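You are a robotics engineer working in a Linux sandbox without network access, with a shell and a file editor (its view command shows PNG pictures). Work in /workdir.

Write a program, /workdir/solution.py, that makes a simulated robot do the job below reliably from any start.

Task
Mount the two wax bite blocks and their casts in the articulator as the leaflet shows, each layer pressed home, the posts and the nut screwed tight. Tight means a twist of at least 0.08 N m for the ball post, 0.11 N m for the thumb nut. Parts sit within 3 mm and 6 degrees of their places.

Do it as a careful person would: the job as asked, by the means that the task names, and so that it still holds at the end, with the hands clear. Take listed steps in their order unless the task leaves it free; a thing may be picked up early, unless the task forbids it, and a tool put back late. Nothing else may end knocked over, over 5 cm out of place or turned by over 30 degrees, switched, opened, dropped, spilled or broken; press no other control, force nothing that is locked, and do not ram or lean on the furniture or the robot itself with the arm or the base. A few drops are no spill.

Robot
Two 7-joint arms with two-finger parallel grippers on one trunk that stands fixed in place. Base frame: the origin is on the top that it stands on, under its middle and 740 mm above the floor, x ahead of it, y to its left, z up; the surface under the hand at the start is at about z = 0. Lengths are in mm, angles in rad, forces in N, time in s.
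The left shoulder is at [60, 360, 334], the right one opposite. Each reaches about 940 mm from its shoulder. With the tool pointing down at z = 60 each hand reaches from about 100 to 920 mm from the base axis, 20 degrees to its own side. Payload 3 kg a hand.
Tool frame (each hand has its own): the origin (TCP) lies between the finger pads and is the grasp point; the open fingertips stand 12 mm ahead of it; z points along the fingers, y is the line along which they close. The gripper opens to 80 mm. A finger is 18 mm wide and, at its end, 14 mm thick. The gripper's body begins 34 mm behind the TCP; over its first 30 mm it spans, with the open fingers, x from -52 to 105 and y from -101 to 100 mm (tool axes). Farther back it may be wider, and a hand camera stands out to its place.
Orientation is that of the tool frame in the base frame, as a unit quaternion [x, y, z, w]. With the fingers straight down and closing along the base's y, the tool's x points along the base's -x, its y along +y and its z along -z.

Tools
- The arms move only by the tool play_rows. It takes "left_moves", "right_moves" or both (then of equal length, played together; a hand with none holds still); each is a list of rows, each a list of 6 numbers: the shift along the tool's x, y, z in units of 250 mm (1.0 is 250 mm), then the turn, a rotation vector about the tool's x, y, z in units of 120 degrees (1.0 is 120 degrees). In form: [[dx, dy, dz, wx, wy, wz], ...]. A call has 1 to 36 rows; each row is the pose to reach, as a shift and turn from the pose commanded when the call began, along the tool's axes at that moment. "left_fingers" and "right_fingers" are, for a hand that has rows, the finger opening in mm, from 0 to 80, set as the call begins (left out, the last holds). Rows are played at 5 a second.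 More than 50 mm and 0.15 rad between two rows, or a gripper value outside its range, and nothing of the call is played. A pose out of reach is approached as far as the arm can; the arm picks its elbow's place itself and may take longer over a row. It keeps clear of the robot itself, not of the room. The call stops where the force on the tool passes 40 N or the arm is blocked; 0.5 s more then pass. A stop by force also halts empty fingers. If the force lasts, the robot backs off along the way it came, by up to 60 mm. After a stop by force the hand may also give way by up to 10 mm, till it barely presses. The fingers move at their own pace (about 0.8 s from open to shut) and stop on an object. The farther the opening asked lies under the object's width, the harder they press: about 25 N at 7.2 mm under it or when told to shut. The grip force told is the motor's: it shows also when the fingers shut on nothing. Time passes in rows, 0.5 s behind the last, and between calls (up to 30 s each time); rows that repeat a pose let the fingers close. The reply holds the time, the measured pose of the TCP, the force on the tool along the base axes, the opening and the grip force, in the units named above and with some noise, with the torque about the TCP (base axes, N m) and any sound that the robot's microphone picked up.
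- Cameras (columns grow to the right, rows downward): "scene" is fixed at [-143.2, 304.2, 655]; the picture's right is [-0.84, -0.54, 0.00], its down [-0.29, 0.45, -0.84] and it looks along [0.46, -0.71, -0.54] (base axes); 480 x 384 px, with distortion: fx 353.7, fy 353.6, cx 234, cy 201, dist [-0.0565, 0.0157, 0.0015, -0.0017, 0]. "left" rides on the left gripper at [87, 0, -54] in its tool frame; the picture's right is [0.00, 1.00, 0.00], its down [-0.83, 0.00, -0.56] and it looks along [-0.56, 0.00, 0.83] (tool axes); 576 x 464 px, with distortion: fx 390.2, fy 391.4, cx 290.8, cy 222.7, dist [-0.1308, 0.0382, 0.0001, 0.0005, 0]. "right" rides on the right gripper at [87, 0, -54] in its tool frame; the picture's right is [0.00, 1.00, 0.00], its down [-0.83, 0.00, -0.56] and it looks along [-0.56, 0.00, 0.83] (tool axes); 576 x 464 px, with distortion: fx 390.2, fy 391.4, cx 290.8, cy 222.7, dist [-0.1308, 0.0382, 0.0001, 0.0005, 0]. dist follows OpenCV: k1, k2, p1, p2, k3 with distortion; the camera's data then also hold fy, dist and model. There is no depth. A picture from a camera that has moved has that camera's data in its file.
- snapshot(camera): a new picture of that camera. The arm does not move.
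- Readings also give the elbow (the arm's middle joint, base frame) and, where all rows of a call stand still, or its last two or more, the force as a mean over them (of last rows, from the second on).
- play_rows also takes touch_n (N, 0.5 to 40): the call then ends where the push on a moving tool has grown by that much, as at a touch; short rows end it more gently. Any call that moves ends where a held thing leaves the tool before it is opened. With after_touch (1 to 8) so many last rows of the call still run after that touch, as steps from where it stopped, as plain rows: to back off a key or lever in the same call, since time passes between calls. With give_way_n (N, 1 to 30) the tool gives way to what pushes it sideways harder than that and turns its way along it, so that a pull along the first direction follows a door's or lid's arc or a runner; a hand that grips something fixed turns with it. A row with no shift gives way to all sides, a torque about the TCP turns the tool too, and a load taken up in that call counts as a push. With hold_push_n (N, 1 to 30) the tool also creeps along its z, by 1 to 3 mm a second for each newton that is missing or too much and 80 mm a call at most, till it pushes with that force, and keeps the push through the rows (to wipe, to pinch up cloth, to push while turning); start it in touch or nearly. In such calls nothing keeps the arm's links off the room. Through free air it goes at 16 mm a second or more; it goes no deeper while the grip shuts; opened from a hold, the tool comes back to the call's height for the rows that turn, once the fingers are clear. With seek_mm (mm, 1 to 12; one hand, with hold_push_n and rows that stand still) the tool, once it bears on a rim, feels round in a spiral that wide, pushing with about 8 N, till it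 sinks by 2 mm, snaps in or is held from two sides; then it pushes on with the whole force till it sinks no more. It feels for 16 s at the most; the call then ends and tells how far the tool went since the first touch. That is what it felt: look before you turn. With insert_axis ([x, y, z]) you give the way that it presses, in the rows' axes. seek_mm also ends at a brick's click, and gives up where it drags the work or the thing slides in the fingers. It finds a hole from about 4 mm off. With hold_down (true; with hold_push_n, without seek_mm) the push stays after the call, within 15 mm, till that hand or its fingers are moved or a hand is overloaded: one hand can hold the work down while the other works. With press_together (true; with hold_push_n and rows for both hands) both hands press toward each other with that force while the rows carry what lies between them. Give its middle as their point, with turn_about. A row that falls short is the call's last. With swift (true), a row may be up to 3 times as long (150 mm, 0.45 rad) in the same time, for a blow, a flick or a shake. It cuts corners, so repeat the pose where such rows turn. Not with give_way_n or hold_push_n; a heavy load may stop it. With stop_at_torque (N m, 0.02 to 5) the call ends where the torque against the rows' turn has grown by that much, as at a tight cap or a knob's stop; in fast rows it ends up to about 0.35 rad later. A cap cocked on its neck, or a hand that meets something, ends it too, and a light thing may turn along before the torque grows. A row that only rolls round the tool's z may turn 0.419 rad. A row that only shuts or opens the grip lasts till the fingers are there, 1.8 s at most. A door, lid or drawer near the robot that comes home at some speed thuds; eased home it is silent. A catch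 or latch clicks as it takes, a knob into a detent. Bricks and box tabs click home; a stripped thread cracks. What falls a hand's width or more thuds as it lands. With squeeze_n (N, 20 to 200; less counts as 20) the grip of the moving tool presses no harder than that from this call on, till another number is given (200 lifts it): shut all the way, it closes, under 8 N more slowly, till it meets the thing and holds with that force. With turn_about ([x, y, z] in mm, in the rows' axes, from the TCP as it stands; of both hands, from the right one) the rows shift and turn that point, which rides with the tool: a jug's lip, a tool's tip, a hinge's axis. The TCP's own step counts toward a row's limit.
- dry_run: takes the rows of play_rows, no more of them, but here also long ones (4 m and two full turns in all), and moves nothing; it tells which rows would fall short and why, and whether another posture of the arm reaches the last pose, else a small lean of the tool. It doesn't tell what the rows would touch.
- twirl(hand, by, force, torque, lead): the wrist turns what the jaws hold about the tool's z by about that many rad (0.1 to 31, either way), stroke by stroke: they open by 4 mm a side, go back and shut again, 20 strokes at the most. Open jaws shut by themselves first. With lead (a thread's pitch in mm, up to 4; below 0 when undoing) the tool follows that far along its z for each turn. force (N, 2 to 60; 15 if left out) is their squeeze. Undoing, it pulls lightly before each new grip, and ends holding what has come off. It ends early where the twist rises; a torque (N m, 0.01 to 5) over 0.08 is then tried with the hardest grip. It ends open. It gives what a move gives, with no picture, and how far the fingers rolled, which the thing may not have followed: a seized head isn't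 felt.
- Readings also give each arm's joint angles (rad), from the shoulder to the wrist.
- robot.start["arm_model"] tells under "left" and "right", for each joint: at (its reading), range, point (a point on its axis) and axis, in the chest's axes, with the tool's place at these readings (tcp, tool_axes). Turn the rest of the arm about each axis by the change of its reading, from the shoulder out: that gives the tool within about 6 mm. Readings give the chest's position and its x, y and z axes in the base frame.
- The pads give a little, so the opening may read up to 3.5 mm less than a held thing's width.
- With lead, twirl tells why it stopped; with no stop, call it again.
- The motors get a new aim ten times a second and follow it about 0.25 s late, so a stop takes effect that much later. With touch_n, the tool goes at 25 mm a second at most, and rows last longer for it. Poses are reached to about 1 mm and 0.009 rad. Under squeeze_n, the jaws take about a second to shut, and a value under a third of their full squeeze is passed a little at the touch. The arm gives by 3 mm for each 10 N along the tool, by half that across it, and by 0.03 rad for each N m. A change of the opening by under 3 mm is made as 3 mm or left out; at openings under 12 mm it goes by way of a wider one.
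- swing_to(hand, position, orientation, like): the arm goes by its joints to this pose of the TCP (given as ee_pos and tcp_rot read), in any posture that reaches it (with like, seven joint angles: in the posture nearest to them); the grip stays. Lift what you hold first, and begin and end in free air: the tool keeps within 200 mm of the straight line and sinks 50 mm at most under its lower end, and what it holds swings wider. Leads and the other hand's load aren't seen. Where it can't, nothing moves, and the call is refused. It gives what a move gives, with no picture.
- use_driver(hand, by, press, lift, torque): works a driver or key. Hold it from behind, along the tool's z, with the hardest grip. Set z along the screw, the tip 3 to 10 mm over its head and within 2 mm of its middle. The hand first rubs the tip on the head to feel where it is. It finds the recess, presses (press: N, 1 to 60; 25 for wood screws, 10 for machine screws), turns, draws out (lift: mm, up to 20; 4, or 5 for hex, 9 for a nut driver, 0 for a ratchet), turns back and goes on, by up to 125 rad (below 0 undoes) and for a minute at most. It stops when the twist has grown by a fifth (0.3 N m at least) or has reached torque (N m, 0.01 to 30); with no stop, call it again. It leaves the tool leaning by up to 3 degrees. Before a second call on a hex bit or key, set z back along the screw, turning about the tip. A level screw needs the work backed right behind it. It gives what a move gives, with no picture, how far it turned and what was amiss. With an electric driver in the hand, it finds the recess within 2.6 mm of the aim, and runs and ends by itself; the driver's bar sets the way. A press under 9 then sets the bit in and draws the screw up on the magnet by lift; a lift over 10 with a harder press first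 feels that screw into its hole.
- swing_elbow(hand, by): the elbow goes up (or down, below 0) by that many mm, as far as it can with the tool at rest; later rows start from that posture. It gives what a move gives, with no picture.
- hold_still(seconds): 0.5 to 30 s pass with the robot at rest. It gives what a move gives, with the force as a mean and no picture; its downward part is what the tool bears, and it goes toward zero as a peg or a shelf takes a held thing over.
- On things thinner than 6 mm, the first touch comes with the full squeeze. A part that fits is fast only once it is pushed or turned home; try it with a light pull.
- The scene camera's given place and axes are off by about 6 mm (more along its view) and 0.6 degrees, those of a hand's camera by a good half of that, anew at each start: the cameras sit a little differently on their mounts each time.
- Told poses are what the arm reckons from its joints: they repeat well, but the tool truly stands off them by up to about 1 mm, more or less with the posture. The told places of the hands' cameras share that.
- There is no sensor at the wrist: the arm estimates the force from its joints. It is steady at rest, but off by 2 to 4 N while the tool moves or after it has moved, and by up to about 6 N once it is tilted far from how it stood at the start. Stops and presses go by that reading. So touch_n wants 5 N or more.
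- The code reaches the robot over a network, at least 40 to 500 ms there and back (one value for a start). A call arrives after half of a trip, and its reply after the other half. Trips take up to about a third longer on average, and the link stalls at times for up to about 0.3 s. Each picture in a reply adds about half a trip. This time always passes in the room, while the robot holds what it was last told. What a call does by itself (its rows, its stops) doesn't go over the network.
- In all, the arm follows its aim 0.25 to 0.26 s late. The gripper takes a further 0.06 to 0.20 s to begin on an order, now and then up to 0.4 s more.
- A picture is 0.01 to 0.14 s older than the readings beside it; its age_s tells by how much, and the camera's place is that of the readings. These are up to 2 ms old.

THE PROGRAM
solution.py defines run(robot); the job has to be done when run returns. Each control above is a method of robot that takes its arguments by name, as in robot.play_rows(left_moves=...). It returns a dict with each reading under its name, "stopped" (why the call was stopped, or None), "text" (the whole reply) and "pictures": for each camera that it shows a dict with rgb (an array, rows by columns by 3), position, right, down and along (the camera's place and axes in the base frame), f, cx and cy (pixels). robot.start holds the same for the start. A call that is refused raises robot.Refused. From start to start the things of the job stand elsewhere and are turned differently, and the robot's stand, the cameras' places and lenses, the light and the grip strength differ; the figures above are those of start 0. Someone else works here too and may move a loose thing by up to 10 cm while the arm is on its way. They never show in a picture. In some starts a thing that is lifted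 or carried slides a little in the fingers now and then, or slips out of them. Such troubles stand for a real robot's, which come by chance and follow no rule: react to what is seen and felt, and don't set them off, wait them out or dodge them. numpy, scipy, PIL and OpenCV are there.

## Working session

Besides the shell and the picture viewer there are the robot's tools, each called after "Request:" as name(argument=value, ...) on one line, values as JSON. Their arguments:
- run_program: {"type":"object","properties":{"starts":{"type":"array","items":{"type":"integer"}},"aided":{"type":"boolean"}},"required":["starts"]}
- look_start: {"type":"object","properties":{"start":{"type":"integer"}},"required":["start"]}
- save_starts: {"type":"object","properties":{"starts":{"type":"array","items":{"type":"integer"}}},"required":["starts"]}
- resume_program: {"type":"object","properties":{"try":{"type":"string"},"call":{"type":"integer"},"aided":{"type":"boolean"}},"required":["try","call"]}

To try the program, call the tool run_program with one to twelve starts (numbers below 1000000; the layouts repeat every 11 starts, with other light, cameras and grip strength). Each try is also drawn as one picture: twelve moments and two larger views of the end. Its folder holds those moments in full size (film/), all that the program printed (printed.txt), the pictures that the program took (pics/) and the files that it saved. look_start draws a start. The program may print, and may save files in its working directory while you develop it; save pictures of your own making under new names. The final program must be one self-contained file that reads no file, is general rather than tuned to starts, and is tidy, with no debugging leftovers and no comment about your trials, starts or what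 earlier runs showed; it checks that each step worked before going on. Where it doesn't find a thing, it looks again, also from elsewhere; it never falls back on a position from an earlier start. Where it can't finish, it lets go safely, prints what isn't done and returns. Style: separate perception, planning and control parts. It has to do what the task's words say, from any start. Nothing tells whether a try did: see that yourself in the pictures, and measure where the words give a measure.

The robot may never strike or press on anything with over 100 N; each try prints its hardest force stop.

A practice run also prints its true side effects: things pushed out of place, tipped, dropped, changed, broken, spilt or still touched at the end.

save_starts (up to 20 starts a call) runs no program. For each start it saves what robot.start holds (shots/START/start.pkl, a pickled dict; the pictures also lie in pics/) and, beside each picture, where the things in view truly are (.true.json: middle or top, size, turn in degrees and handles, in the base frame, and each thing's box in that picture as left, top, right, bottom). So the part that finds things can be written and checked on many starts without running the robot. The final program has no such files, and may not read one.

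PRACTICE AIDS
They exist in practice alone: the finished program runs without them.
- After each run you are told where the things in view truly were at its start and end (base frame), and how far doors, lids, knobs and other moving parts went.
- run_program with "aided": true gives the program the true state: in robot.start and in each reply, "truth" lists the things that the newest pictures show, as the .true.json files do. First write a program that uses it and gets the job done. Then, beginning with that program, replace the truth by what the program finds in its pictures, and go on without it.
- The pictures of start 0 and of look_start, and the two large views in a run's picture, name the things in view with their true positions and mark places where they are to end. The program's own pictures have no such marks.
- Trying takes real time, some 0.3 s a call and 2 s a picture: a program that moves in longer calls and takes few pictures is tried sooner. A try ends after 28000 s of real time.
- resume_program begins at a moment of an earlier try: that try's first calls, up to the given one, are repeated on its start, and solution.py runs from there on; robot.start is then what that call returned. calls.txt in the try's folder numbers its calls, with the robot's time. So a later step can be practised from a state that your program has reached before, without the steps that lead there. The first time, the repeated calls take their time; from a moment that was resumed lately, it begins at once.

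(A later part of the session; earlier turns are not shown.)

```bash
cd /workdir; cat src/60_job.py
```

```text
# ----------------------------------------------------------------------------------------------
# Handling: both arms, moving about and moving parts
# ----------------------------------------------------------------------------------------------

@dataclass
class Load:
    """A part in a hand, with its pose in the tool frame and the hold and pose in which it was taken."""
    arm: Arm
    part: Part
    in_hand: np.ndarray
    hold: Hold
    origin: np.ndarray

    @property
    def pose(self):
        return self.arm.pose @ self.in_hand

    def tool_for(self, goal, hold):
        """The tool pose that brings the part to the goal; a round part may turn so that the hand stays as planned."""
        yaw = yaw_of(hold.pose @ self.in_hand) if self.part.round else 0
        return goal @ turn("z", yaw) @ inverse(self.in_hand)


class Hands:
    def __init__(self, robot):
        self.sounds = []
        self.arms = {side: Arm(robot, side, self.sounds) for side in ("left", "right")}
        self.bench = Bench(joined(arm.chain.column() for arm in self.arms.values()))
        self.planner = Planner({side: arm.chain for side, arm in self.arms.items()}, self.bench)
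        self.things = self.bench.things
        self.load = None

    # Getting about

    def swing(self, arm, joints):
        """Go to a posture; if there is no direct way, by way of the parking place."""
        try:
            self.swing_directly(arm, joints)
        except Blocked:
            self.swing_directly(arm, self.planner.parks[arm.side])
            self.swing_directly(arm, joints)

    def swing_directly(self, arm, joints):
        if np.abs(arm.joints - joints).max() < 0.05:
            return
        load = self.load if self.load and self.load.arm is arm else None
        space = self.planner.space(arm.side, without(self.things, load and load.part))
        way = space.route(arm.joints, joints, arm.opening, load and (load.part.mesh, load.in_hand))
        if way is None:
            raise Blocked(f"there is no free way for the {arm.side} arm")
        risen, _, goal = arm.chain.forward([*way, joints])[0]
        if distance(arm.pose, risen) > 5 and not arm.glide(risen, pace=15):
            raise Setback(f"the {arm.side} hand was stopped as it rose")
        arm.swing(way[1])
        if distance(arm.pose, goal) > 5:
            roomy = space.way_gap(joints, arm.opening, None) > 15
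            if not (arm.glide(goal, pace=15) if roomy else arm.creep(goal)):
                raise Setback(f"the {arm.side} hand was stopped as it sank")

    def park(self, arm):
        self.swing(arm, self.planner.parks[arm.side])

    def hover(self, arm, tool, height):
        """Bring the tool over a pose, in a posture from which it can go straight down."""
        self.park(next(other for other in self.arms.values() if other is not arm))
        joints, strain = arm.chain.postures(*(above(tool, z) for z in (height, height / 2, 0)))
        if not np.isfinite(strain[0]):
            raise Blocked(f"the {arm.side} arm does not reach")
        self.swing(arm, joints[0])
        self.check_load()
        if not arm.can_reach(tool):
            raise Blocked(f"the {arm.side} arm cannot go down there")

    def approach(self, part, hold):
        """Bring the open hand over a part and return the arm with its picture."""
        arm = self.arms[hold.side]
        arm.open_to(hold.grip.opening)
        with self.planner.trying(part, hold):
            self.hover(arm, self.things[part] @ hold.pose, HOVER)
        return arm, arm.look()

    # Looking round

    def get_ready(self):
        """Park the arms and find out how their cameras sit."""
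        for arm in sorted(self.arms.values(), key=lambda arm: -arm.pose[0, 3]):
            arm.glide(at_height(arm.pose, max(arm.pose[2, 3], 380)))
            arm.swing(self.planner.parks[arm.side])
        for arm in self.arms.values():
            fits = []
            while len(fits) < 3 and not any(fit.support > 0.5 for fit in fits):
                if fits:
                    arm.glide(shift(60, 0, -40) @ arm.pose @ turn("z", 25))
                views = []
                for opening in (20, 50, 80):
                    arm.open_to(opening)
                    views.append(arm.look())
                fits.append(camera_correction(views))
            arm.correction = best_fit(fits).pose

    def overview(self, x, offset):
        """Pictures from straight above along the bench; each arm takes those of its side."""
        shots = []
        for side, ys in (("left", (80, 320, 560)), ("right", (-160, -400, -640))):
            arm, views = self.arms[side], []
            self.park(self.arms["right" if side == "left" else "left"])
            arm.open_to(80)
            for y in ys:
                camera = pose_of((x, y + offset, 450), [[0, 1, 0], [1, 0, 0], [0, 0, -1]])
                joints, strain = arm.chain.postures(camera @ inverse(CAMERA_MOUNT))
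                if np.isfinite(strain[0]):
                    with contextlib.suppress(Blocked):
                        self.swing(arm, joints[0])
                        views.append(arm.look())
            if views and arm.mat is None:
                arm.mat = mat_hue(views)
            shots += [(view, arm.mat) for view in views]
        return Overview(shots)

    def survey(self, mounted):
        """Find everything anew; if something is missing, look again from elsewhere."""
        for station in ((330, 0), (400, 120)):
            with contextlib.suppress(NotFound):
                return self.bench.survey(self.overview(*station), mounted)
        self.bench.survey(self.overview(260, -60), mounted)

    # Taking and setting down

    def check_load(self):
        if self.load and self.load.arm.opening < 4:
            part, self.load = self.load.part, None
            raise Setback(f"the {part.name} slipped out of the fingers")

    def take(self, part, hold):
        arm, view = self.approach(part, hold)
        seen = self.bench.locate_resting(view, part)
        with self.planner.trying(part, hold):
            if not arm.creep(above(seen @ hold.pose, 30), seen @ hold.pose):
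                raise Blocked(f"the hand did not get down to the {part.name}")
        arm.grasp(part.squeeze)
        if abs(arm.opening - hold.grip.width) > (11 if hold.grip.rough else 5):
            raise Setback(f"the fingers did not close on the {part.name} as they should")
        self.load = Load(arm, part, inverse(arm.pose) @ seen, hold, seen)
        return arm

    def pick_up(self, part, hold):
        arm, height = self.take(part, hold), lift_height(part, self.things)
        up = np.array([0, 0, 1]) if lies(self.load.origin) else self.load.origin[:3, 2]
        if not arm.creep(shift(*height * up) @ arm.pose, touch=20):
            raise Setback(f"the {part.name} was held back as it was lifted")
        self.check_load()

    def look_at_load(self):
        load = self.load
        self.check_load()
        view = load.arm.look()
        load.in_hand = measure_held(view, load.part, load.in_hand)
        self.things[load.part] = load.pose
        return view

    def let_go(self):
        load, self.load = self.load, None
        self.things[load.part] = load.pose
        self.back_off(load.arm, load.hold.grip.opening)

    @staticmethod
    def back_off(arm, opening):
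        arm.open_to(opening)
        arm.creep(above(arm.pose, HOVER), touch=20)

    def set_down(self, spot, hold):
        load, arm = self.load, self.load.arm
        self.hover(arm, spot @ hold.pose, HOVER)
        view = self.look_at_load()
        in_rack = rack_hole_at(load.part, spot, self.things) is not None
        if in_rack:
            self.bench.locate(view, RACK)
            spot = rack_hole_at(load.part, spot, self.things)
            load.in_hand = measure_tip(view, load.in_hand) if load.part is PIN else load.in_hand
        tool = load.tool_for(spot, hold)
        if arm.creep(above(tool, 4), touch=6 if in_rack else 9):
            arm.ease(arm.press(5, tool[2, 3] - 4))
        elif in_rack:
            arm.seek(8)
        if arm.pose[2, 3] > tool[2, 3] + 8:
            raise Setback(f"the spot for the {load.part.name} is not free")
        self.let_go()
        self.things[load.part] = spot

    def relocate(self, move):
        """Carry a loose part to another spot; the base, which is heavy, is only raised a little and dragged."""
        if move.part is not BASE:
            self.pick_up(move.part, move.take)
            with self.planner.trying(move.part, move.put):
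                return self.set_down(move.goal, move.put)
        arm = self.take(BASE, move.take)
        goal = self.load.tool_for(at_height(move.goal, self.load.origin[2, 3]), move.put)
        arm.glide(above(arm.pose, 1.5), above(goal, 1.5), goal, pace=4, spin_pace=2)
        self.let_go()
        self.bench.locate(arm.look(), BASE)

    def come_clear(self):
        """After a setback: put back what is held, and lift the hands off the work."""
        load = self.load
        if load and load.part is not BASE:
            with contextlib.suppress(Setback):
                self.check_load()
                load.arm.creep(above(load.arm.pose, load.part.lead_in + 10), touch=20)
                self.set_down(*self.planner.resting_place(load.part, load.origin, load.hold, self.things))
        if self.load:
            self.load.arm.creep(at_height(self.load.arm.pose, self.load.hold.pose[2, 3]), touch=6)
            self.let_go()
        for arm in self.arms.values():
            if arm.pose[2, 3] < 200:
                self.back_off(arm, min(80, arm.opening + 8 * arm.gripping))


# ----------------------------------------------------------------------------------------------
# The job
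# ----------------------------------------------------------------------------------------------

class Job(Hands):
    ATTEMPTS = 8

    def __init__(self, robot):
        super().__init__(robot)
        self.mounted, self.loose_before = [], 0

    def run(self):
        try:
            self.get_ready()
            self.survey([])
            self.persist(self.make_room)
            for part in LEAFLET:
                self.persist(self.mount, part)
                self.mounted.append(part)
                self.loose_before = self.loose_fits(part)
            print("Not done: a layer was not heard to snap home." if self.loose_before else "The articulator is assembled.")
        except Setback as setback:
            print(f"Stopped: {setback}. Not done: {', '.join(part.name for part in LEAFLET[len(self.mounted):])}.")
        for arm in self.arms.values():
            with contextlib.suppress(Setback):
                self.park(arm)

    def persist(self, step, *arguments):
        """Do a step; after a setback come clear, look at everything anew and try again."""
        for attempts_left in reversed(range(self.ATTEMPTS)):
            try:
                return step(*arguments)
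            except Setback as setback:
                self.come_clear()
                if not attempts_left:
                    raise
                print(f"Trying again: {setback}.")
                self.survey(self.mounted)

    def make_room(self):
        for _ in range(4):
            move = self.planner.towards_room(self.things)
            if not move.take:
                break
            self.relocate(move)

    def mount(self, part):
        if not seated(part, self.things, part.thread + 2):
            self.put_on(self.bring(part))
            if not seated(part, self.things, part.thread + 2):
                raise Setback(f"the {part.name} did not land on its seat")
        if part.thread:
            self.tighten(part)
        if part is NUT:
            self.untwist()
        if part.push or part is PIN:
            self.press_home(NUT if part is PIN else part)
        if part is TOP_PLATE:
            self.straighten()
        if not seated(part, self.things):
            raise Setback(f"the {part.name} is not down on its seat")

    # Putting a part on

    def bring(self, part):
        """Take the part and hold it over its seat; returns the hold for putting it on."""
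        for _ in range(6):
            move = self.planner.towards_mounting(part, self.things)
            if not move.take:
                break
            if move.part is part and distance(move.goal, seat_of(part, self.things)) < 1:
                self.pick_up(part, move.take)
                with self.planner.trying(part, move.put):
                    self.hover(self.load.arm, move.goal @ move.put.pose, approach_height(part))
                return move.put
            self.relocate(move)
        self.planner.banned.clear()
        raise Setback(f"there is no room to take the {part.name} and put it on")

    def aim(self, hold):
        """Hold the load just over its seat, measure both in one picture, and return the tool pose for the seat.
        The pin is held beside its hole for that, where its tip shows against the plain top arm; in the hold for a
        fallen pin neither of them is in view."""
        load, part = self.load, self.load.part
        self.look_at_load()
        station = above(seat_of(part, self.things) @ shift(y=20 * (part is PIN)), part.lead_in + 7)
        if not load.arm.creep(load.tool_for(station, hold)):
            raise Setback(f"the {part.name} touched something on its way")
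        view = self.look_at_load()
        if part is PIN and hold.tilt in FOR_LYING:
            return load.tool_for(seat_of(part, self.things), hold)
        self.bench.locate_articulator(view, part)
        seat = seat_of(part, self.things)
        if part is PIN:
            load.in_hand = measure_tip(view, load.in_hand)
            seat[:2, 3] = apply(self.bench.locate(view, TOP_ARM, (1, 1, 0.1, 0.1, 0.1, 1)), (*PEG, 17))[:2]
        return load.tool_for(seat, hold)

    def lower(self, tool):
        """Bring the load down, feeling its way where it enters and where it lands; returns how high it stayed."""
        arm, part, floor = self.load.arm, self.load.part, tool[2, 3]
        arm.arrive(above(tool, part.lead_in + 5), pace=5)
        arm.creep(above(tool, part.lead_in), touch=6)
        for _ in range(4):
            last = arm.pose[2, 3] < floor + 14
            load = arm.press(part.force, floor + (part.drop or -3) if last else arm.pose[2, 3] - 9, 0.7 if part in ON_WAX else 1.2,
                             lambda: part.snaps and self.home(part))
            if last or load[2] >= part.force:
                break
            if not arm.glide(at_height(arm.pose, floor + 4), pace=2.5, touch_n=7):
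                arm.glide(above(arm.pose, 3), rest=2)
        height = arm.pose[2, 3] - floor
        arm.ease(load)
        return height

    def feel_down(self, tool):
        """Lower the load, and where it lands on a rim, try again close by; returns whether it is safe to let go.
        A screw has also caught where it sinks clearly deeper than beside."""
        arm, part, heights = self.load.arm, self.load.part, []
        for place in hops(tool, part.play):
            heights.append(self.lower(place))
            self.check_load()
            caught = max(part.caught, max(heights) - 1.5 if part.thread else 0)
            if heights[-1] < caught or (part.snaps and self.home(part)):
                return True
            arm.creep(above(arm.pose, part.lead_in + 5 - heights[-1]), touch=20)
            if heights[0] < caught:
                return self.lower(tool) < caught
        return False

    def put_on(self, hold):
        arm, part = self.load.arm, self.load.part
        if not any(self.feel_down(self.aim(hold)) for _ in range(2)):
            raise Setback(f"the {part.name} does not go down onto its seat")
        self.let_go()
        self.bench.inspect(arm.look(), part)

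    # Pressing home

    def loose_fits(self, part):
        """How many of the push fits up to this part have not been heard to snap home, or have popped out since."""
        fits = sum(other.snaps for other in {*self.mounted, part})
        return max(0, fits - self.sounds.count("snap") + self.sounds.count("pop"))

    def home(self, part):
        """Whether the part has snapped home with no layer popping out; under the nut all of them have to be home."""
        return self.loose_fits(part) <= (0 if part is NUT else self.loose_before)

    def press_home(self, part):
        """Push on a part with the fingertips until it is home. The wax pops out of its joints under a side load, and
        goes home again once the nut holds the layers in line and is pushed."""
        for force in part.presses:
            if self.home(part):
                break
            hold = self.planner.mounted_hold(part, self.things, [part.push])
            arm, view = self.approach(part, hold)
            self.bench.inspect(view, part)
            tool = seat_of(part, self.things) @ level(off_seat(part, self.things)) @ hold.pose
            arm.creep(above(tool, 6))
            arm.press(force, tool[2, 3] - 10, until=lambda: self.home(part))
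            arm.glide(above(arm.pose, 20), pace=2.5)
            arm.creep(above(tool, HOVER), touch=20)
            self.bench.inspect(arm.look(), part)

    # Screwing

    def over_screw(self, part):
        """Bring the open hand down round a screw; returns the arm, its pose at the seat, the height and the stroke.
        The nut is turned about the axis that it should have, since its stud stands on the wax, which gives."""
        hold, stroke = self.planner.turning(part, self.things)
        height = np.clip(off_seat(part, self.things)[2, 3], 0, part.thread)
        self.things[part] = above(seat_of(part, self.things), height)
        arm, view = self.approach(part, hold)
        if part is NUT:
            self.bench.locate_stack(view)
        axis = seat_of(part, self.things) if part is NUT else self.bench.inspect(view, part)
        tool = seat_of(part, self.things) @ hold.pose
        tool[:2, 3] = apply(axis, (0, 0, hold.pose[2, 3]))[:2]
        arm.creep(above(tool, height))
        return arm, tool, height, stroke

    def tighten(self, part):
        """Screw a part down its stud, stroke by stroke, until it takes the torque."""
        arm, tool, height, stroke = self.over_screw(part)
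        for turned in range(0, int(360 * (part.thread / PITCH + 5)), stroke):
            if arm.gripping:
                arm.open_to(part.grips[0].opening)
            arm.glide(above(tool, max(0, height - turned * PITCH / 360)), spin_pace=8.4, rest=2)
            if arm.twirl(stroke, 20, part.torque):
                self.back_off(arm, part.grips[0].opening)
                view = arm.look()
                self.bench.inspect(view, part)
                return self.bench.locate_stack(view) if part is NUT else None
        raise Setback(f"the {part.name} does not get tight")

    def untwist(self):
        """The nut can drag the upper layers round; then slacken it, set them straight and tighten it again."""
        for _ in range(3):
            if not askew(self.things):
                break
            arm, tool, _, stroke = self.over_screw(NUT)
            arm.glide(arm.pose @ turn("z", min(stroke, 50)), rest=2)
            arm.grasp(NUT.squeeze)
            arm.glide(arm.pose @ turn("z", -min(stroke, 50)), spin_pace=3, rest=2)
            self.back_off(arm, NUT.grips[0].opening)
            self.straighten()
            self.tighten(NUT)

    def straighten(self):
        """While the top plate sits askew: raise it a little with the layers that hang on it, and move it back."""
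        for _ in range(3):
            if not askew(self.things):
                break
            hold = self.planner.mounted_hold(TOP_PLATE, self.things, [ASTRIDE_TOP_ARM])
            arm, view = self.approach(TOP_PLATE, hold)
            seen = self.bench.locate_stack(view)
            if not askew(self.things):
                break
            if not arm.creep(above(seen @ hold.pose, 20), seen @ hold.pose):
                raise Setback(f"the hand did not get down to the {TOP_PLATE.name}")
            arm.grasp(TOP_PLATE.squeeze)
            goal = seat_of(TOP_PLATE, self.things) @ turn("z", -0.2 * yaw_of(off_seat(TOP_PLATE, self.things)))
            arm.glide(above(arm.pose, 2.8), pace=0.7, rest=2)
            arm.glide(at_height(goal, seen[2, 3]) @ inverse(seen) @ arm.pose, pace=0.7, spin_pace=1, rest=2)
            arm.glide(above(arm.pose, -2.8), pace=0.7, rest=2)
            self.back_off(arm, hold.grip.opening)
            self.bench.locate_stack(arm.look())


def run(robot):
    Job(robot).run()
```

```bash
cd /workdir; cat src/25_parts.py src/50_control.py
```

```text
# ----------------------------------------------------------------------------------------------
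# The leaflet: what goes where, and where each part may be held
# ----------------------------------------------------------------------------------------------

@dataclass(frozen=True)
class Grip:
    """Where the pads meet a part: their middle (x, y), the height of their tips, and the turns about the
    part's z at which they may close (0 closes along y). A rough grip serves to carry but not to mount. A tilted hand
    may hold the pads so far aside, towards itself."""
    point: tuple
    turns: tuple
    width: float
    opening: float
    cost: float = 0.0
    rough: bool = False
    aside: float = 0.0
    tilts: tuple = (0, -7, -14, -20, -26, 10, 18, 26, 33, 40, 47)

    def pose(self, yaw, tilt, roll=0.0):
        """The tool in the part's frame; a positive tilt raises the camera's side of the hand."""
        reach = 9 * (np.cos(np.radians(tilt)) + abs(np.sin(np.radians(tilt))))
        middle = shift(*self.point) @ turn("z", yaw) @ shift(self.aside * np.sign(tilt), 0, reach)
        return middle @ turn("x", roll) @ turn("y", tilt) @ DOWN @ shift(z=-PAD_CENTRE)


def both_sides(point, yaw, *rest):
    """A grip and its mirror image."""
    return tuple(Grip((side * point[0], *point[1:]), (side * yaw, side * yaw + 180), *rest) for side in (1, -1))


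@dataclass(frozen=True, eq=False)
class Part:
    """The seat is the part's pose in the base's frame. From lead_in above it on, the part may meet what guides it,
    for which it has to be within its play; from caught above it on, it is safe to let go. It is lowered with the
    given force, or let go within its drop of the seat, where it settles without a side load on the wax under it.
    Then it snaps home, is screwed down its thread up to a torque, or just rests. The push is where the fingertips
    can press on it, with one of its presses after the other."""
    name: str
    kind: str
    seat: np.ndarray
    grips: tuple
    push: Grip = None
    presses: tuple = (28, 34)
    snaps: bool = True
    thread: float = 0.0
    torque: float = 0.0
    lead_in: float = 6.0
    play: float = 0.0
    caught: float = 4.0
    force: float = 20.0
    drop: float = 0.0
    squeeze: float = 200.0
    rolls: tuple = (0,)

    @property
    def mesh(self):
        return MESHES[self.kind]

    @property
    def round(self):
        return self.kind in ROUND


WAX_FORCE, WAX_PRESSES, NUT_PRESSES = 10.0, (12,), (15, 15, 18, 15, 20, 15, 22, 18, 28, 18)
STEEP, FOR_LYING, CROSSWISE = (-20, -26, 18, 26, 33, 40, 47), (-44, -50, -57, 64, 71), (-75, -90, -105, 75, 90, 105)
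ROUND = ("post", "incisal table", "thumb nut", "incisal pin")
ACROSS, ALONG, ALL_ROUND = (90, 270), (0, 180), tuple(range(0, 360, 10))
PLATE_GRIPS = (Grip((0, 0, 4), ACROSS, 69.7, 80, 0.2), Grip((0, 0, 4), ALONG, 57.6, 70),
               *both_sides((0, 0, 4), 35, 68.5, 80, 1.0), *both_sides((0, 0, 4), 60, 72, 80, 1.0),
               Grip((0, 0, 4), ACROSS, 69.7, 80, 0.9, aside=7, tilts=STEEP),
               Grip((0, 0, 4), ALONG, 57.6, 70, 0.7, aside=7, tilts=STEEP))
BASE = Part("articulator base", "base", np.eye(4), (Grip((0, -46, 3.5), ACROSS, 71, 80),))
RACK = Part("post holder", "rack", np.eye(4), ())
LEAFLET = (
    Part("white-topped plate", "white plate", shift(z=13), PLATE_GRIPS,
         Grip((0, 0, 20), ACROSS, 0, 14)),
    Part("horseshoe cast", "horseshoe cast", shift(z=33), (Grip((0, 6, 5), ACROSS, 70, 80),),
         Grip((0, 0, 27), ACROSS, 0, 28)),
    Part("horseshoe bite block", "horseshoe block", shift(0, -7.8, 54.0), both_sides((20.8, 12, 10), 75, 10, 24),
         Grip((0, 5, 20.5), ACROSS, 0, 26), WAX_PRESSES, force=WAX_FORCE),
    Part("palate bite block", "palate block", shift(0, -7.8, 74.0),
         (Grip((0, 10, 4), ACROSS, 62, 74), Grip((0, 1, 4), ALONG, 51, 66, 0.5),
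          Grip((0, 17, 7), ACROSS, 63, 76, 0.7, True), *both_sides((5.9, 8.5, 4), 124, 65, 78, 1.0, True)),
         Grip((0, 5, 20.3), ACROSS, 0, 26), WAX_PRESSES, force=WAX_FORCE, squeeze=20),
    Part("keyed cast", "keyed cast", shift(z=87.3),
         (Grip((0, 7, 8), ACROSS, 66, 78), Grip((0, -1, 8), ALONG, 58.5, 72), *both_sides((1.5, 4.5, 8), 125, 68, 80, 1.0)),
         Grip((0, 0, 21.3), ACROSS, 0, 14), WAX_PRESSES, force=4, drop=3.0),
    Part("blue-topped plate", "blue plate", shift(z=108.5), PLATE_GRIPS,
         Grip((0, 0, 20.2), ACROSS, 0, 42), (28,), caught=5.1, force=4, drop=4.6),
    *(Part(f"{name} ball post", "post", shift(*stud, 13),
           (Grip((0, 0, 79), ALL_ROUND, 18, 36), Grip((0, 0, 72), ALL_ROUND, 18, 36, 1.0, aside=3.8, tilts=FOR_LYING),
            *(Grip((0, 0, z), ALONG, 18, 32, rough=True, aside=2.2, tilts=CROSSWISE) for z in range(8, 80, 12))),
           snaps=False, thread=3, torque=0.125, lead_in=10, play=1.8, caught=7.5, force=5)
      for name, stud in zip(("first", "second"), STUDS)),
    Part("incisal table", "incisal table", shift(*PEG, 13),
         (Grip((0, 0, 3), ALL_ROUND, 31.5, 44), Grip((0, 0, 3), ALL_ROUND, 31.5, 44, 0.3, aside=4, tilts=STEEP)),
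         Grip((0, 0, 13), ALL_ROUND, 0, 0), force=28),
    Part("top arm", "top arm", shift(z=119.5), (Grip((0, 24, 10.5), ACROSS, 32, 48),),
         snaps=False, lead_in=17.5, play=2.0, force=6, rolls=(0, -7, 7)),
    Part("thumb nut", "thumb nut", shift(z=136.5), (Grip((0, 0, 5.5), ALL_ROUND, 26, 40),),
         Grip((0, 0, 14.8), ALL_ROUND, 0, 0), NUT_PRESSES,
         snaps=False, thread=5.5, torque=0.165, lead_in=10, play=1.8, caught=8.1, force=5),
    Part("incisal pin", "incisal pin", shift(*PEG, 26),
         (Grip((0, 0, 114), ALL_ROUND, 14, 34), Grip((0, 0, 109), ALL_ROUND, 14, 34, 1.0, aside=5.5, tilts=FOR_LYING),
          Grip((0, 0, 111), ALONG, 14, 28, rough=True, aside=4, tilts=CROSSWISE)),
         snaps=False, lead_in=111, play=3.5, caught=86, force=4.5),
)
TABLE, TOP_ARM, NUT, PIN = LEAFLET[-4:]
LAYERS, TOP_PLATE = LEAFLET[:6], LEAFLET[5]
FIRM, ON_WAX, UPPER = (BASE, *LEAFLET[:2], *LEAFLET[6:9]), LEAFLET[2:6], LEAFLET[3:6]
ASTRIDE_TOP_ARM = Grip((0, 0, 11), ACROSS, 69.7, 80)
RACK_HOLES = {"post": (-55, 0, 55), "incisal pin": (-55, 55)}
LYING = {"post": shift(z=9.2) @ turn("y", 90) @ shift(z=-58), "incisal pin": shift(z=4.9) @ turn("y", 87.8) @ shift(z=-63.5)}
KEY_MARKS = {"white plate": Mesh(*keys(20)), "blue plate": Mesh(*keys(20.2, [(0, 18)]))}


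@functools.cache
def pinches(part):
    """Rough grips for tight places, across a layer in any direction; the more its sides form a wedge, the worse."""
    corners, grips = cv2.convexHull(part.mesh.points[:, :2].astype(np.float32))[:, 0], []
    rim = np.linspace(corners, np.roll(corners, 1, 0), 50).reshape(-1, 2)
    for yaw, aside in itertools.product(range(0, 180, 15), (-9, 0, 9)) if part in LAYERS else ():
        axes = turn("z", yaw)[:2, :2]
        along, across = (rim @ axes).T
        middle = (along.min() + along.max()) / 2 + aside
        sides, first, last = (np.quantile(across[np.abs(along - middle - offset) < reach], (0, 1))
                              for offset, reach in ((0, 9), (-8, 1), (8, 1)))
        width, wedge, slant = np.ptp(sides), np.ptp(last - first) / 32, np.abs(last - first).max() / 16
        if width < 73 and slant < 0.7:
            grips.append(Grip((*axes @ (middle, sides.mean()), 7), (yaw, yaw + 180), width, min(80, width + 12),
                              1.5 + 3 * slant + 25 * max(0, wedge - 0.35), True, tilts=(0, -14, -26, -31, 18, 33, 47, 53)))
    return grips


def without(things, part):
    return {other: pose for other, pose in things.items() if other is not part}


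def seat_of(part, things):
    return things[BASE] @ part.seat


def lies(pose):
    return lean_of(pose) > 45


def on_articulator(part, things):
    return distance(things[part], seat_of(part, things)) < 14


def rack_holes(part, things):
    """The poses in which a post or the pin can stand in the rack."""
    return [things[RACK] @ shift(0, y, 6) for y in RACK_HOLES.get(part.kind, ())]


def rack_hole_at(part, pose, things):
    return next((hole for hole in rack_holes(part, things) if distance(hole, pose) < 15 and not lies(pose)), None)


def off_seat(part, things):
    return inverse(seat_of(part, things)) @ things[part]


def seated(part, things, rise=0.0):
    """Whether the part is in its place, or no more than so much above it."""
    off = off_seat(part, things)
    return (np.hypot(*off[:2, 3]) < 2.5 and -3 < off[2, 3] < 2.5 + rise and lean_of(off) < 4
            and (part.round or abs(yaw_of(off)) < 4))


def askew(things):
    """Whether the upper layers have slid or turned on the wax."""
    off = off_seat(TOP_PLATE, things)
    return np.hypot(*off[:2, 3]) > 1.6 or abs(yaw_of(off)) > 2.2


def before(part):
    """The base and what stands on it when it is the part's turn."""
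    return [BASE, *LEAFLET[:LEAFLET.index(part)]] if part in LEAFLET else [BASE]


def assembled(part, things):
    """The things as they will stand when it is the part's turn."""
    return {**things, **{other: seat_of(other, things) for other in before(part)}}


class Setback(Exception):
    """A step did not go as planned."""


class Blocked(Setback):
    """An arm cannot get to a pose."""


class NotFound(Setback):
    """The pictures do not show a thing."""


# ----------------------------------------------------------------------------------------------
# Control of one arm
# ----------------------------------------------------------------------------------------------

PITCH = 1.0


class Arm:
    def __init__(self, robot, side, sounds):
        self.robot, self.side, self.sounds = robot, side, sounds
        self.chain = Chain(robot.start, side)
        self.correction, self.mat = np.eye(4), None
        self.note(robot.start)

    def note(self, reply):
        side = self.side
        self.pose = pose_of(reply[f"{side}_ee_pos"], Rotation.from_quat(reply[f"{side}_tcp_rot"]).as_matrix())
        self.joints = np.array(reply[f"{side}_joint angles"])
        self.force, self.torque = np.array(reply[f"{side}_ft_force"]), np.array(reply[f"{side}_torque"])
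        self.opening, self.gripping = reply[f"{side}_width"], reply[f"{side}_grasp_force"] > 5
        self.stopped, self.fell_short = reply.get("stopped"), "out of reach" in reply["text"]
        self.listen(reply)

    def listen(self, reply):
        self.sounds += re.findall(r"snap|pop|crack|thud", " ".join(re.findall(r"heard:.*", reply["text"])))
        return reply

    def look(self):
        picture = self.listen(self.robot.snapshot(camera=self.side))["pictures"][self.side]
        return View(picture, self.correction, self.opening)

    def rows(self, targets, pace, spin_pace):
        """Rows that lead through the targets in steps of at most pace mm and spin_pace degrees."""
        poses = [self.pose]
        for target in targets:
            start = poses[-1]
            count = int(np.ceil(max(distance(start, target) / pace, angle(start, target) / spin_pace, 1e-6)))
            poses += [between(start, target, (index + 1) / count) for index in range(count)]
        steps = [inverse(self.pose) @ pose for pose in poses[1:]]
        return [[*map(float, step[:3, 3] / 250), *map(float, spin_of(step) / np.radians(120))] for step in steps]

    def play(self, rows, fingers=None, **options):
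        options[f"{self.side}_moves"] = rows
        if fingers is not None:
            options[f"{self.side}_fingers"] = float(fingers)
        self.note(self.robot.play_rows(**options))

    def can_reach(self, *targets):
        reply = self.listen(self.robot.dry_run(**{f"{self.side}_moves": self.rows(targets, 1000, 80)}))
        return "fall short" not in reply["text"]

    def glide(self, *targets, pace=20.0, spin_pace=7.0, rest=1, **options):
        """Move in straight lines; returns whether the arm ran to the end without a stop."""
        rows = self.rows(targets, pace, spin_pace)
        if len(rows) + rest > 36:
            return self.glide(*targets, pace=pace * 1.15, spin_pace=min(spin_pace * 1.15, 8.4), rest=rest, **options)
        self.play(rows + rows[-1:] * rest, **options)
        if self.fell_short and (distance(self.pose, targets[-1]) > 2 or angle(self.pose, targets[-1]) > 2):
            self.stopped = self.stopped or "out of reach"
        return not self.stopped

    def arrive(self, target, **options):
        """Move through free air and make sure that the tool is there."""
        self.glide(target, rest=2, **options)
        if not self.stopped and (distance(self.pose, target) > 0.3 or angle(self.pose, target) > 0.25):
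            self.glide(target, rest=2)
        if self.stopped or distance(self.pose, target) > 2 or angle(self.pose, target) > 1.5:
            raise Setback(f"the {self.side} hand did not get where it should ({self.stopped or 'out of reach'})")

    def set_fingers(self, opening, **options):
        self.play([[0.0] * 6] * 4, opening, **options)

    def swing(self, joints):
        """Go by the joints; where the robot refuses that, lead the tool along the same way."""
        tools = self.chain.forward(np.linspace(self.joints, joints, 9)[1:])[0]
        try:
            self.note(self.robot.swing_to(hand=self.side, position=tools[-1, :3, 3].tolist(), like=joints.tolist(),
                                          orientation=Rotation.from_matrix(tools[-1, :3, :3]).as_quat().tolist()))
        except self.robot.Refused:
            if not self.can_reach(*tools):
                raise Blocked(f"the {self.side} arm cannot get there") from None
            for pair in tools.reshape(-1, 2, 4, 4):
                if not self.glide(*pair):
                    break
        if self.stopped or distance(self.pose, tools[-1]) > 10:
            raise Setback(f"the {self.side} arm was stopped on its way")

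    def creep(self, *targets, touch=9.0):
        """Move at a pace at which a touch does no harm; returns whether nothing was touched."""
        return self.glide(*targets, pace=5.0, spin_pace=4.0, rest=2, touch_n=touch)

    def open_to(self, opening):
        for _ in range(3):
            if abs(self.opening - opening) > 2:
                self.set_fingers(opening)

    def grasp(self, squeeze):
        """Shut the fingers and wait until they stand still."""
        for _ in range(4):
            before = self.opening
            self.set_fingers(0, squeeze_n=squeeze)
            if abs(self.opening - before) < 0.4:
                break

    def press(self, limit, floor, step=1.2, until=lambda: False):
        """Push down step by step, giving way sideways, until the load reaches the limit, the tool is down at the
        floor or the condition holds. Returns the load."""
        unloaded, drift, load = self.force, np.zeros(2), np.zeros(3)
        for _ in range(30):
            aside = np.zeros(2)
            if load[2] > 3.5:
                drift += 0.05 * load[:2]
                aside = np.clip(drift + 0.1 * load[:2], -1, 1)
            self.glide(shift(*aside, -step) @ self.pose, rest=2)
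            load = self.force - unloaded
            if self.stopped or load[2] >= limit or self.pose[2, 3] < floor or until():
                break
        return load

    def seek(self, force):
        """Feel round on a rim until the load sinks into the hole below."""
        self.play([[0.0] * 6] * 3, hold_push_n=force, seek_mm=4, insert_axis=(-self.pose[2, :3]).tolist())

    def twirl(self, degrees, squeeze, torque):
        """One screwing stroke, which ends with the fingers open; returns whether the torque was reached."""
        self.note(self.robot.twirl(hand=self.side, by=float(np.radians(degrees)), force=squeeze, torque=torque, lead=PITCH))
        return "torque asked" in (self.stopped or "")

    def ease(self, load):
        """Take a load off the tool."""
        self.glide(shift(*load / 3.3) @ self.pose, pace=2.0)
```

```bash
cd /workdir; cat src/35_survey.py; cat dev/rig.py dev/stub.py dev/build.sh
```

```text
# ----------------------------------------------------------------------------------------------
# Perception, part 3: what stands where
# ----------------------------------------------------------------------------------------------

TRUNK = np.c_[np.linspace((-30, 0, 0), (-90, 0, 500), 12), np.full(12, 65)]
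LEAFLET_LEAN, LEAFLET_HEIGHT = 30.0, 270.0


def best_fit(fits):
    return max(fits, key=lambda fit: fit.support)


def camera_correction(views):
    """How a hand camera truly sits on its mount, told from where the finger pads show in pictures from one pose."""
    tool, camera = views[0].tool, views[0].camera
    scenes = [(view, finger_mesh(view.opening, (FINGER_PAD,)), []) for view in views]
    offsets = itertools.product((-5, 0, 5), (-9, -3, 3, 9), (-10, 0, 10))
    guesses = [camera @ shift(*offset) @ inverse(camera) @ tool for offset in offsets]
    fit = best_fit(fit_edges(scenes, guess, (2, 2, 4, 0.05, 0.05, 0.05), frame=camera) for guess in guesses)
    fit = fit_edges(scenes, fit.pose, (3, 3, 5, 0.25, 0.25, 0.3), frame=camera, search=False)
    return replace(fit, pose=inverse(CAMERA_MOUNT) @ inverse(fit.pose) @ camera)


def fit_widening(scenes, guess, doubt, frame=None):
    """Fit near the guess, and farther from it if that finds clearly more edges."""
    near, far = (fit_edges(scenes, guess, np.multiply(doubt, scale), frame) for scale in (1, 3))
    if far.support > near.support + 0.05:
        return best_fit([near, fit_edges(scenes, far.pose, doubt, frame)])
    return near


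def measure_held(view, part, in_hand):
    """The pose of a held part in the tool frame."""
    doubt = {"post": (1, 1, 1, 2, 1, 0), "incisal pin": (1, 1, 0.5, 2, 0.1, 0)}.get(part.kind, (2, 1, 1, 2.5, 2, 2))
    scenes, guess = [(view, part.mesh, [own_fingers(view)])], view.tool @ in_hand
    fit = fit_widening(scenes, guess, doubt, view.tool)
    for slide in (4, 8, 12, 16, 20, 24) if fit.support < 0.7 else ():
        slid = fit_edges(scenes, above(guess, -slide), np.add(doubt, (0, 0, 1, 0, 1, 0)), view.tool)
        fit = slid if slid.support > fit.support + 0.08 else fit
    if fit.support < 0.33:
        raise Setback(f"the {part.name} does not sit in the fingers as it was taken")
    return inverse(view.tool) @ fit.pose


def measure_tip(view, in_hand):
    """The held pin can swing about the line between the pads; how far it has, only its tip on a plain ground tells."""
    line = outline(view, PIN.mesh, view.tool @ in_hand, spacing=1.0)
    points, normals = (values[line.points[:, 2] < 5.1] for values in (line.points, line.normals))
    if len(points) < 6:
        return in_hand
    normals = normals * np.sign(((view.project(apply(view.tool @ in_hand, points))
                                  - view.project(apply(view.tool @ in_hand, (0, 0, 8)))) * normals).sum(1, keepdims=True))

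    def merit(pose):
        profiles = edge_profiles(view, view.project(apply(view.tool @ pose, points)), normals, 7)
        return profiles[:, 7].mean() - profiles[:, 11:].max(1).mean() / 2

    return max((turn("y", swing) @ in_hand for swing in np.arange(-5, 5, 0.1)), key=merit)


def resting_doubt(part, pose, reach):
    """How far a part that stands or lies on the bench, or stands in the rack, may be off a guess; and the frame of that."""
    if lies(pose):
        return (1, reach, reach, reach, 1, 0), pose @ shift(z=60)
    lean = 3.0 if part is PIN else 0.1
    return (reach, reach, 0.5, lean, lean, 0 if part.round else 1.5 * reach), pose


def union_mesh(parts):
    return Mesh(*[apply(part.seat, loft) for part in parts for loft in part.mesh.lofts])


def room_map(free, balls):
    """For each cell of the grid, how far it is to a cell that is not free or lies under a ball."""
    free = free.astype(np.uint8)
    for row, column, radius in np.rint(np.c_[balls[:, :2] - GRID[0, 0], balls[:, 3] + 1] / CELL).astype(int).tolist():
        cv2.circle(free, (column, row), radius, 0, -1)
    return cv2.distanceTransform(free, cv2.DIST_L2, 5) * CELL


def in_map(cells, points):
    index = np.clip(np.rint((points - GRID[0, 0]) / CELL).astype(int), 0, np.subtract(cells.shape, 1))
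    return cells[index[..., 0], index[..., 1]]


class Bench:
    """The poses of the parts, balls (x, y, z, radius) that fill everything else, and the cells of bare mat."""

    def __init__(self, pedestals):
        self.pedestals = pedestals
        self.things, self.fixtures, self.bare = {}, TRUNK, np.zeros(GRID.shape[:2], bool)

    # From above

    def survey(self, overview, mounted):
        """Find the articulator with its mounted parts, the loose parts, and what else is in the way."""
        built, loose = [BASE, *mounted], [part for part in LEAFLET if part not in mounted]
        base = self.find_stand(overview, BASE, union_mesh(built))
        found = {part: base @ part.seat for part in built}
        if any(part.kind in RACK_HOLES for part in loose):
            found[RACK] = self.find_stand(overview, RACK, RACK.mesh)
        self.find_loose(overview, found, [(part, *guess) for part in loose for guess in self.guesses(overview, part, found)])
        self.find_loose(overview, found, [(part, *guess) for part in loose if part not in found and part.kind in LYING
                                          for guess in overview.rod_guesses(part.kind, base)])
        missing = [part.name for part in loose if part not in found]
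        if missing:
            raise NotFound(f"not found: the {' and the '.join(missing)}")
        self.things.update(found)
        self.map_room(*overview.ground([(part.mesh, pose) for part, pose in self.things.items()]))

    def find_stand(self, overview, part, mesh):
        guesses = [pose for _, pose in overview.guesses(part.kind)] + ([self.things[part]] if part in self.things else [])
        fit = best_fit([Fit(NOWHERE), *(overview.fit(mesh, guess, *resting_doubt(part, guess, 3)) for guess in guesses)])
        if fit.support < 0.5:
            raise NotFound(f"not found: the {part.name}")
        return fit.pose

    def guesses(self, overview, part, found):
        """The (match, pose) pairs that are worth a fit: by hue and shape or in the rack, and where it was left."""
        if part.kind in RACK_HOLES:
            guesses = [(0.7, hole) for hole in rack_holes(part, found)]
        else:
            guesses = overview.guesses(part.kind, found[BASE])
        if part in self.things and on_articulator(part, self.things):
            guesses.append((0.8, found[BASE] @ inverse(self.things[BASE]) @ self.things[part]))
        return guesses + [(0.75, pose) for other, pose in self.things.items() if other.kind == part.kind and pose[2, 3] < 2]

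    def find_loose(self, overview, found, guesses):
        """Fit the (part, match, pose) guesses, and add the best one for each part and place to what is found."""
        hiders = [(part.mesh, pose) for part, pose in found.items() if part is RACK or on_articulator(part, found)]
        finds = [(on_articulator(part, {**found, part: fit.pose}), match + fit.support, part, fit.pose)
                 for part, match, guess in guesses
                 for fit in [overview.fit(part.mesh, guess, *resting_doubt(part, guess, 3), hiders)] if fit.support > 0.47]
        for _, merit, part, pose in sorted(finds, key=lambda find: find[:2], reverse=True):
            rivals = [found[other] for other in found if other is not RACK and not on_articulator(other, found)]
            if merit > 1.25 and part not in found and all(distance(pose, rival) > 15 for rival in rivals):
                found[part] = self.by_keys(overview, part, pose)

    @staticmethod
    def by_keys(overview, part, pose):
        """A plate looks the same when turned half round, but for its keys."""
        if part.kind not in KEY_MARKS:
            return pose
        ways = [overview.fit(part.mesh, way, *resting_doubt(part, way, 3)).pose for way in (pose, pose @ turn("z", 180))]
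        return max(ways, key=lambda way: overview.fit(KEY_MARKS[part.kind], way, (0.7, 0.7, 0.3, 0.1, 0.1, 2)).support)

    def map_room(self, mat, table):
        """The leaflet leans back from the far end of the mat. Other things are taken to be low near the articulator
        and tall away from it."""
        base, (x, y) = self.things[BASE][:2, 3], GRID.transpose(2, 0, 1)
        self.bare = mat > 0.5
        foot = np.median((x * self.bare).max(0)[np.abs(y[0] - base[1]) < 180])
        along, z = (side.ravel() for side in np.meshgrid(np.arange(-700, 700, 15), np.arange(0, LEAFLET_HEIGHT, 12)))
        leaflet = np.c_[foot + 11 + z * np.tan(np.radians(LEAFLET_LEAN)), along, z, np.full(len(z), 10)]
        taken = cv2.morphologyEx((mat + table < 0.5).astype(np.uint8), cv2.MORPH_OPEN, disc(2))
        cells = GRID[::6, ::6][taken[::6, ::6] > 0]
        cells = cells[(cells[:, 0] < foot - 10) & (cdist(cells, self.pedestals[:, :2]).min(1) > 100)]
        heights = np.clip(1.5 * (np.linalg.norm(cells - base, axis=1) - 350), 30, 240)
        tops = np.c_[cells, heights - 9, np.full(len(cells), 9)]
        self.fixtures = joined([TRUNK, leaflet, tops, tops[heights > 100] * (1, 1, 0.55, 1)])

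    def free_spots(self, part, *layouts):
        """Poses on the mat in which the part has most room in all of these layouts, the best first."""
        balls = joined([self.pedestals, self.fixtures, *(placed_balls(other.mesh, pose) for things in layouts
                                                         for other, pose in without(things, part).items())])
        balls = balls[balls[:, 2] < 200]
        to_any, to_tall = room_map(self.bare, balls), room_map(np.ones_like(self.bare), balls[balls[:, 2] + balls[:, 3] > 55])
        spots = GRID[::5, ::5][to_any[::5, ::5] > 10]
        spots, found = spots[np.linalg.norm(spots - self.things[BASE][:2, 3], axis=1) < 400], []
        fallen = lies(self.things[part])
        for yaw in (0,) if part.round and not fallen else yaw_of(self.things[part]) + np.arange(0, 360, 45):
            rest = turn("z", yaw) @ (LYING[part.kind] if fallen else np.eye(4))
            room = in_map(to_any, spots[:, None] + placed_balls(part.mesh, rest)[:, :2]).min(1)
            merit = np.where(room > 8, np.minimum(room, 30) + np.minimum(in_map(to_tall, spots), 125) / 2, 0)
            for rank in range(8):
                if merit.max(initial=0) > 0:
                    spot = spots[merit.argmax()]
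                    found.append((rank, -merit.max(), shift(*spot) @ rest))
                    merit[np.linalg.norm(spots - spot, axis=1) < 45] = 0
        return [pose for *_, pose in sorted(found, key=lambda item: item[:2])]

    # From close by

    def hiders(self, view, *parts):
        """The bodies that may hide these parts."""
        return [own_fingers(view), *((other.mesh, pose) for other, pose in self.things.items()
                                     if other not in parts and distance(pose, self.things[parts[0]]) < 220)]

    def locate(self, view, part, doubt=None, pivot=0.0):
        """Measure a part near where it is taken to be; its lean is in doubt about a point so far up its axis."""
        guess = self.things[part]
        doubt, frame = (doubt, guess @ shift(z=pivot)) if doubt else resting_doubt(part, guess, 2.5)
        fit = fit_widening([(view, part.mesh, self.hiders(view, part))], guess, doubt, frame)
        if fit.support < 0.4:
            raise Setback(f"the {part.name} is not where it was")
        self.things[part] = fit.pose
        return fit.pose

    def locate_resting(self, view, part):
        """Measure a part that is to be taken; the foot of one in the rack is where its hole is."""
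        if rack_hole_at(part, self.things[part], self.things) is None:
            return self.locate(view, part)
        self.locate(view, RACK)
        self.things[part] = min(rack_holes(part, self.things), key=functools.partial(distance, self.things[part]))
        return self.locate(view, part, (0.3, 0.3, 0.05, 3, 3, 0) if part is PIN else (1, 1, 0.5, 0.1, 0.1, 0), 15)

    def locate_articulator(self, view, part):
        """Measure the base together with what has been mounted on it before this part."""
        scene = (view, union_mesh(before(part)), self.hiders(view, *before(part)))
        fit = fit_edges([scene], at_height(level(self.things[BASE]), 0.2), (2, 2, 0.7, 0.05, 0.05, 1))
        if fit.support < 0.36:
            raise Setback("the articulator is not where it was")
        self.things.update({other: level(fit.pose) @ other.seat for other in before(part)})

    def locate_group(self, view, parts, guess, doubt, pivot):
        """Where the base would stand if these parts sat exactly on their seats, judged at the height of the pivot."""
        fit = fit_edges([(view, union_mesh(parts), self.hiders(view, *parts))], guess, doubt, above(guess, pivot))
        if fit.support < 0.36:
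            raise Setback("the articulator is not where it was")
        return above(level(fit.pose @ shift(z=pivot)), -pivot)

    def locate_stack(self, view):
        """Measure the firm parts of the articulator and, apart from them, the upper layers, which can turn on the wax."""
        built = {part: inverse(self.things[BASE]) @ pose for part, pose in self.things.items()
                 if part is not RACK and on_articulator(part, self.things)}
        self.locate_articulator(view, TOP_PLATE)
        base = self.locate_group(view, [part for part in FIRM if part in built], self.things[BASE], (1.5, 1.5, 0.7, 0.3, 0.3, 0.5), 140)
        self.things.update({part: base @ pose for part, pose in built.items()})
        upper = self.locate_group(view, UPPER, base, (1.5, 1.5, 0.7, 0.5, 0.5, 3), 110)
        self.things.update({part: upper @ part.seat for part in UPPER})
        return self.things[TOP_PLATE]

    def inspect(self, view, part):
        """Measure a part that has been put on the articulator, and the articulator in the same picture."""
        self.locate_articulator(view, part)
        if part is PIN:
            return self.locate(view, PIN, (1, 1, 1, 1.5, 1.5, 0), PIN.lead_in - 8)
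        return self.locate(view, part, (1, 1, 2, 1, 1, 0 if part.round else 2))
"""Development harness: traces the job into trace.txt, logs pictures and fits, prints a short summary."""
import sys,time,pickle,os,re,traceback,glob,shutil; sys.path.insert(0,'/workdir/dev')
import core
from lib2 import *
np.set_printoptions(precision=1,suppress=True,linewidth=220)
LOG=[]; R=None; OUT=open('trace.txt','w',buffering=1); J=None
def say(*a): print(f'[{R.n} {R.now:.0f}s]',*a,file=OUT)
def fmt(h): return f'{h.side[0]} w{h.grip.width:.0f}{"a" if h.grip.aside else ""} y{h.yaw:.0f} t{h.tilt} r{h.roll:.0f}' if h else '-'
def show(x):
    if isinstance(x,Part): return x.name
    if isinstance(x,Hold): return fmt(x)
    if isinstance(x,Arm): return x.side
    if isinstance(x,Move): return f'<{x.part.name} {x.cost:.1f} {fmt(x.take)} > {fmt(x.put)} @{show(x.goal)}>'
    if isinstance(x,np.ndarray): return str(np.r_[x[:3,3],yaw_of(x),lean_of(x)]) if x.shape==(4,4) else str(x)
    if isinstance(x,(tuple,list)): return '('+', '.join(map(show,x))+')'
    if isinstance(x,float): return f'{x:.2f}'
    if isinstance(x,(View,dict,Overview)) or callable(x): return '.'
    return str(x)[:60]
def trace(cls,*names,after=False):
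    for n in names:
        def wrap_(f,n=n):
            def g(self,*a,**k):
                if not after: say(n,*map(show,a))
                o=f(self,*a,**k)
                if after and o is not None: say(n,*map(show,a),'->',show(o))
                return o
            return g
        if hasattr(cls,n): setattr(cls,n,wrap_(getattr(cls,n)))
def watch_fit(name):
    f0=getattr(core,name)
    def fit(scenes,pose,doubt,frame=None,**k):
        f=f0(scenes,pose,doubt,frame,**k); who=sys._getframe(1).f_code.co_name; fr=pose if frame is None else frame
        if who in('<genexpr>','fit','fit_widening'): return f
        say(f'     fit {who} s={f.support:.2f} n={f.count} d={xyzr(inverse(fr)@f.pose@inverse(pose)@fr)}')
        if LOG: LOG[-1]['fits'].append((who,scenes[0][1].lofts,pose,f.pose,f.support,[(m.lofts,p) for m,p in scenes[0][2][:2]]))
        return f
    setattr(core,name,fit)
watch_fit('fit_edges'); watch_fit('fit_widening')
class Rig(Spy):
    def __init__(s,r,n=0): super().__init__(r); s.n=n; s.now=0
    def __getattr__(s,name):
        f=getattr(s.r,name)
        def g(**k):
            s.n+=1
            try: o=f(**k)
            except s.Refused as e: say(f'   ! refused {name}:',e); raise
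            s.take(o); s.last=o; s.now=o.get('time') or s.now
            if name=='dry_run' and 'fall short' in o['text']: say('   ! dry',o['text'][:300])
            e=extra(o['text']) if name not in('snapshot','dry_run') else ' '.join(name+' '+h for h in re.findall('heard:.*',o['text']))
            if e.strip() and not(name=='twirl' and 'stopped' not in e and 'heard' not in e): say('   !',e[:200])
            return o
        return g
_look=Arm.look
def look(a):
    v=_look(a); LOG.append(dict(pic=R.last['pictures'][a.side],cor=a.correction,w=a.opening,truth=R.last.get('truth'),side=a.side,n=R.n,fits=[])); return v
Arm.look=look
_press=Arm.press
def press_(a,limit,floor,*r,**k):
    F0=a.force; g=a.glide; rows=[]
    def glide(*x,**y):
        o=g(*x,**y); rows.append(f'{a.pose[2,3]-floor:.1f}:{(a.force-F0)[2]:.0f}({np.linalg.norm((a.force-F0)[:2]):.0f})'); return o
    a.glide=glide
    try: o=_press(a,limit,floor,*r,**k)
    finally: del a.glide
    say('   press over floor',' '.join(rows)); return o
Arm.press=press_
_grasp=Arm.grasp
def grasp(a,sq): _grasp(a,sq); say(f'   grasp w={a.opening} f={R.last[a.side+"_grasp_force"]}')
Arm.grasp=grasp
_init=Setback.__init__
def init(s,*a): _init(s,*a); say('SETBACK',*a)
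Setback.__init__=init
def truth_line(parts):
    if 'base' not in R.T: return ''
    B=inverse(tpose(R.T['base'])); o=[]
    for p in parts:
        ts=[t for t in (R.__dict__.get('posts',[]) if p.kind=='post' else [R.T.get(p.kind)]) if t]
        if not ts: continue
        d,t=min(((inverse(p.seat)@B@tpose(dict(t,yaw=t.get('yaw',0))),t) for t in ts),key=lambda x:np.linalg.norm(x[0][:3,3]))
        o.append(f"{p.kind[:3]+p.kind.split()[-1][0]} {d[0,3]:.0f},{d[1,3]:.0f},{d[2,3]:.0f}"+('' if p.round else f' y{yaw_of(d):.0f}')+(f" t{t.get('tilt')}" if t.get('tilt') else ''))
    return ' | '.join(o)
_mount=Job.mount
def mount(j,part):
    say('=====',part.name); _mount(j,part); say('TRUE',truth_line([*j.mounted,part]),'loose',j.loose_fits(part))
    pickle.dump(dict(n=R.n,things={k.name:v for k,v in j.things.items()},fix=j.bench.fixtures,bare=j.bench.bare,arms={k:(a.correction,a.mat) for k,a in j.arms.items()},sounds=j.sounds,off=j.loose_fits(part)),open(f'state{len(j.mounted)+1}.pkl','wb'))
Job.mount=mount
trace(Hands,'take','set_down','survey','come_clear'); trace(Job,'put_on','tighten','press_home','straighten')
trace(Planner,'towards_mounting','towards_room','turning','mounted_hold',after=True); trace(Job,'lower',after=True)
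_inspect=Bench.inspect
def inspect(b,view,part):
    o=_inspect(b,view,part); say('inspect',part.name,show(off_seat(part,b.things))); return o
Bench.inspect=inspect
def begin(robot,n=0):
    global R,J
    R=Rig(robot,n); J=Job(R); return J
def restore(j,run,done):
    s=pickle.load(open(f'/workdir/runs/{run}/state{done}.pkl','rb')); R.n=s['n']
    j.things.update({p:s['things'][p.name] for p in(BASE,RACK,*LEAFLET)}); j.bench.fixtures,j.bench.bare=s['fix'],s['bare']; j.mounted+=LEAFLET[:done]; j.sounds+=s['sounds']; j.loose_before=s['off']
    for k,a in j.arms.items(): a.correction,a.mat=s['arms'][k]
def finish():
    pickle.dump(LOG,open('log.pkl','wb')); print(f'{R.now:.0f}s',J.sounds.count('snap'),'snaps',J.sounds.count('pop'),'pops',J.sounds.count('thud'),'thuds',truth_line(LEAFLET))
def run(robot):
    j=begin(robot)
    try: j.run()
    except Exception: traceback.print_exc(file=OUT); print(traceback.format_exc()[-400:])
    finally: finish()
_stack=Bench.locate_stack
def stack(b,view):
    o=_stack(b,view); say('stack',show(off_seat(TOP_PLATE,b.things)),'TRUE',truth_line(LEAFLET[2:6]+(TOP_ARM,))); return o
Bench.locate_stack=stack
def resume(robot,run,done,extra=lambda j:None):
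    j=begin(robot); restore(j,run,done); extra(j)
    try:
        for part in LEAFLET[done:]:
            j.persist(j.mount,part); j.mounted.append(part); j.loose_before=j.loose_fits(part)
    except Exception: traceback.print_exc(file=OUT); print(traceback.format_exc()[-400:])
    finally: finish()
import sys; sys.path.insert(0,'/workdir/dev')
from rig import run
cd /workdir; cat src/*.py > solution.py; python -c "import ast;ast.parse(open('solution.py').read())"; wc solution.py
```

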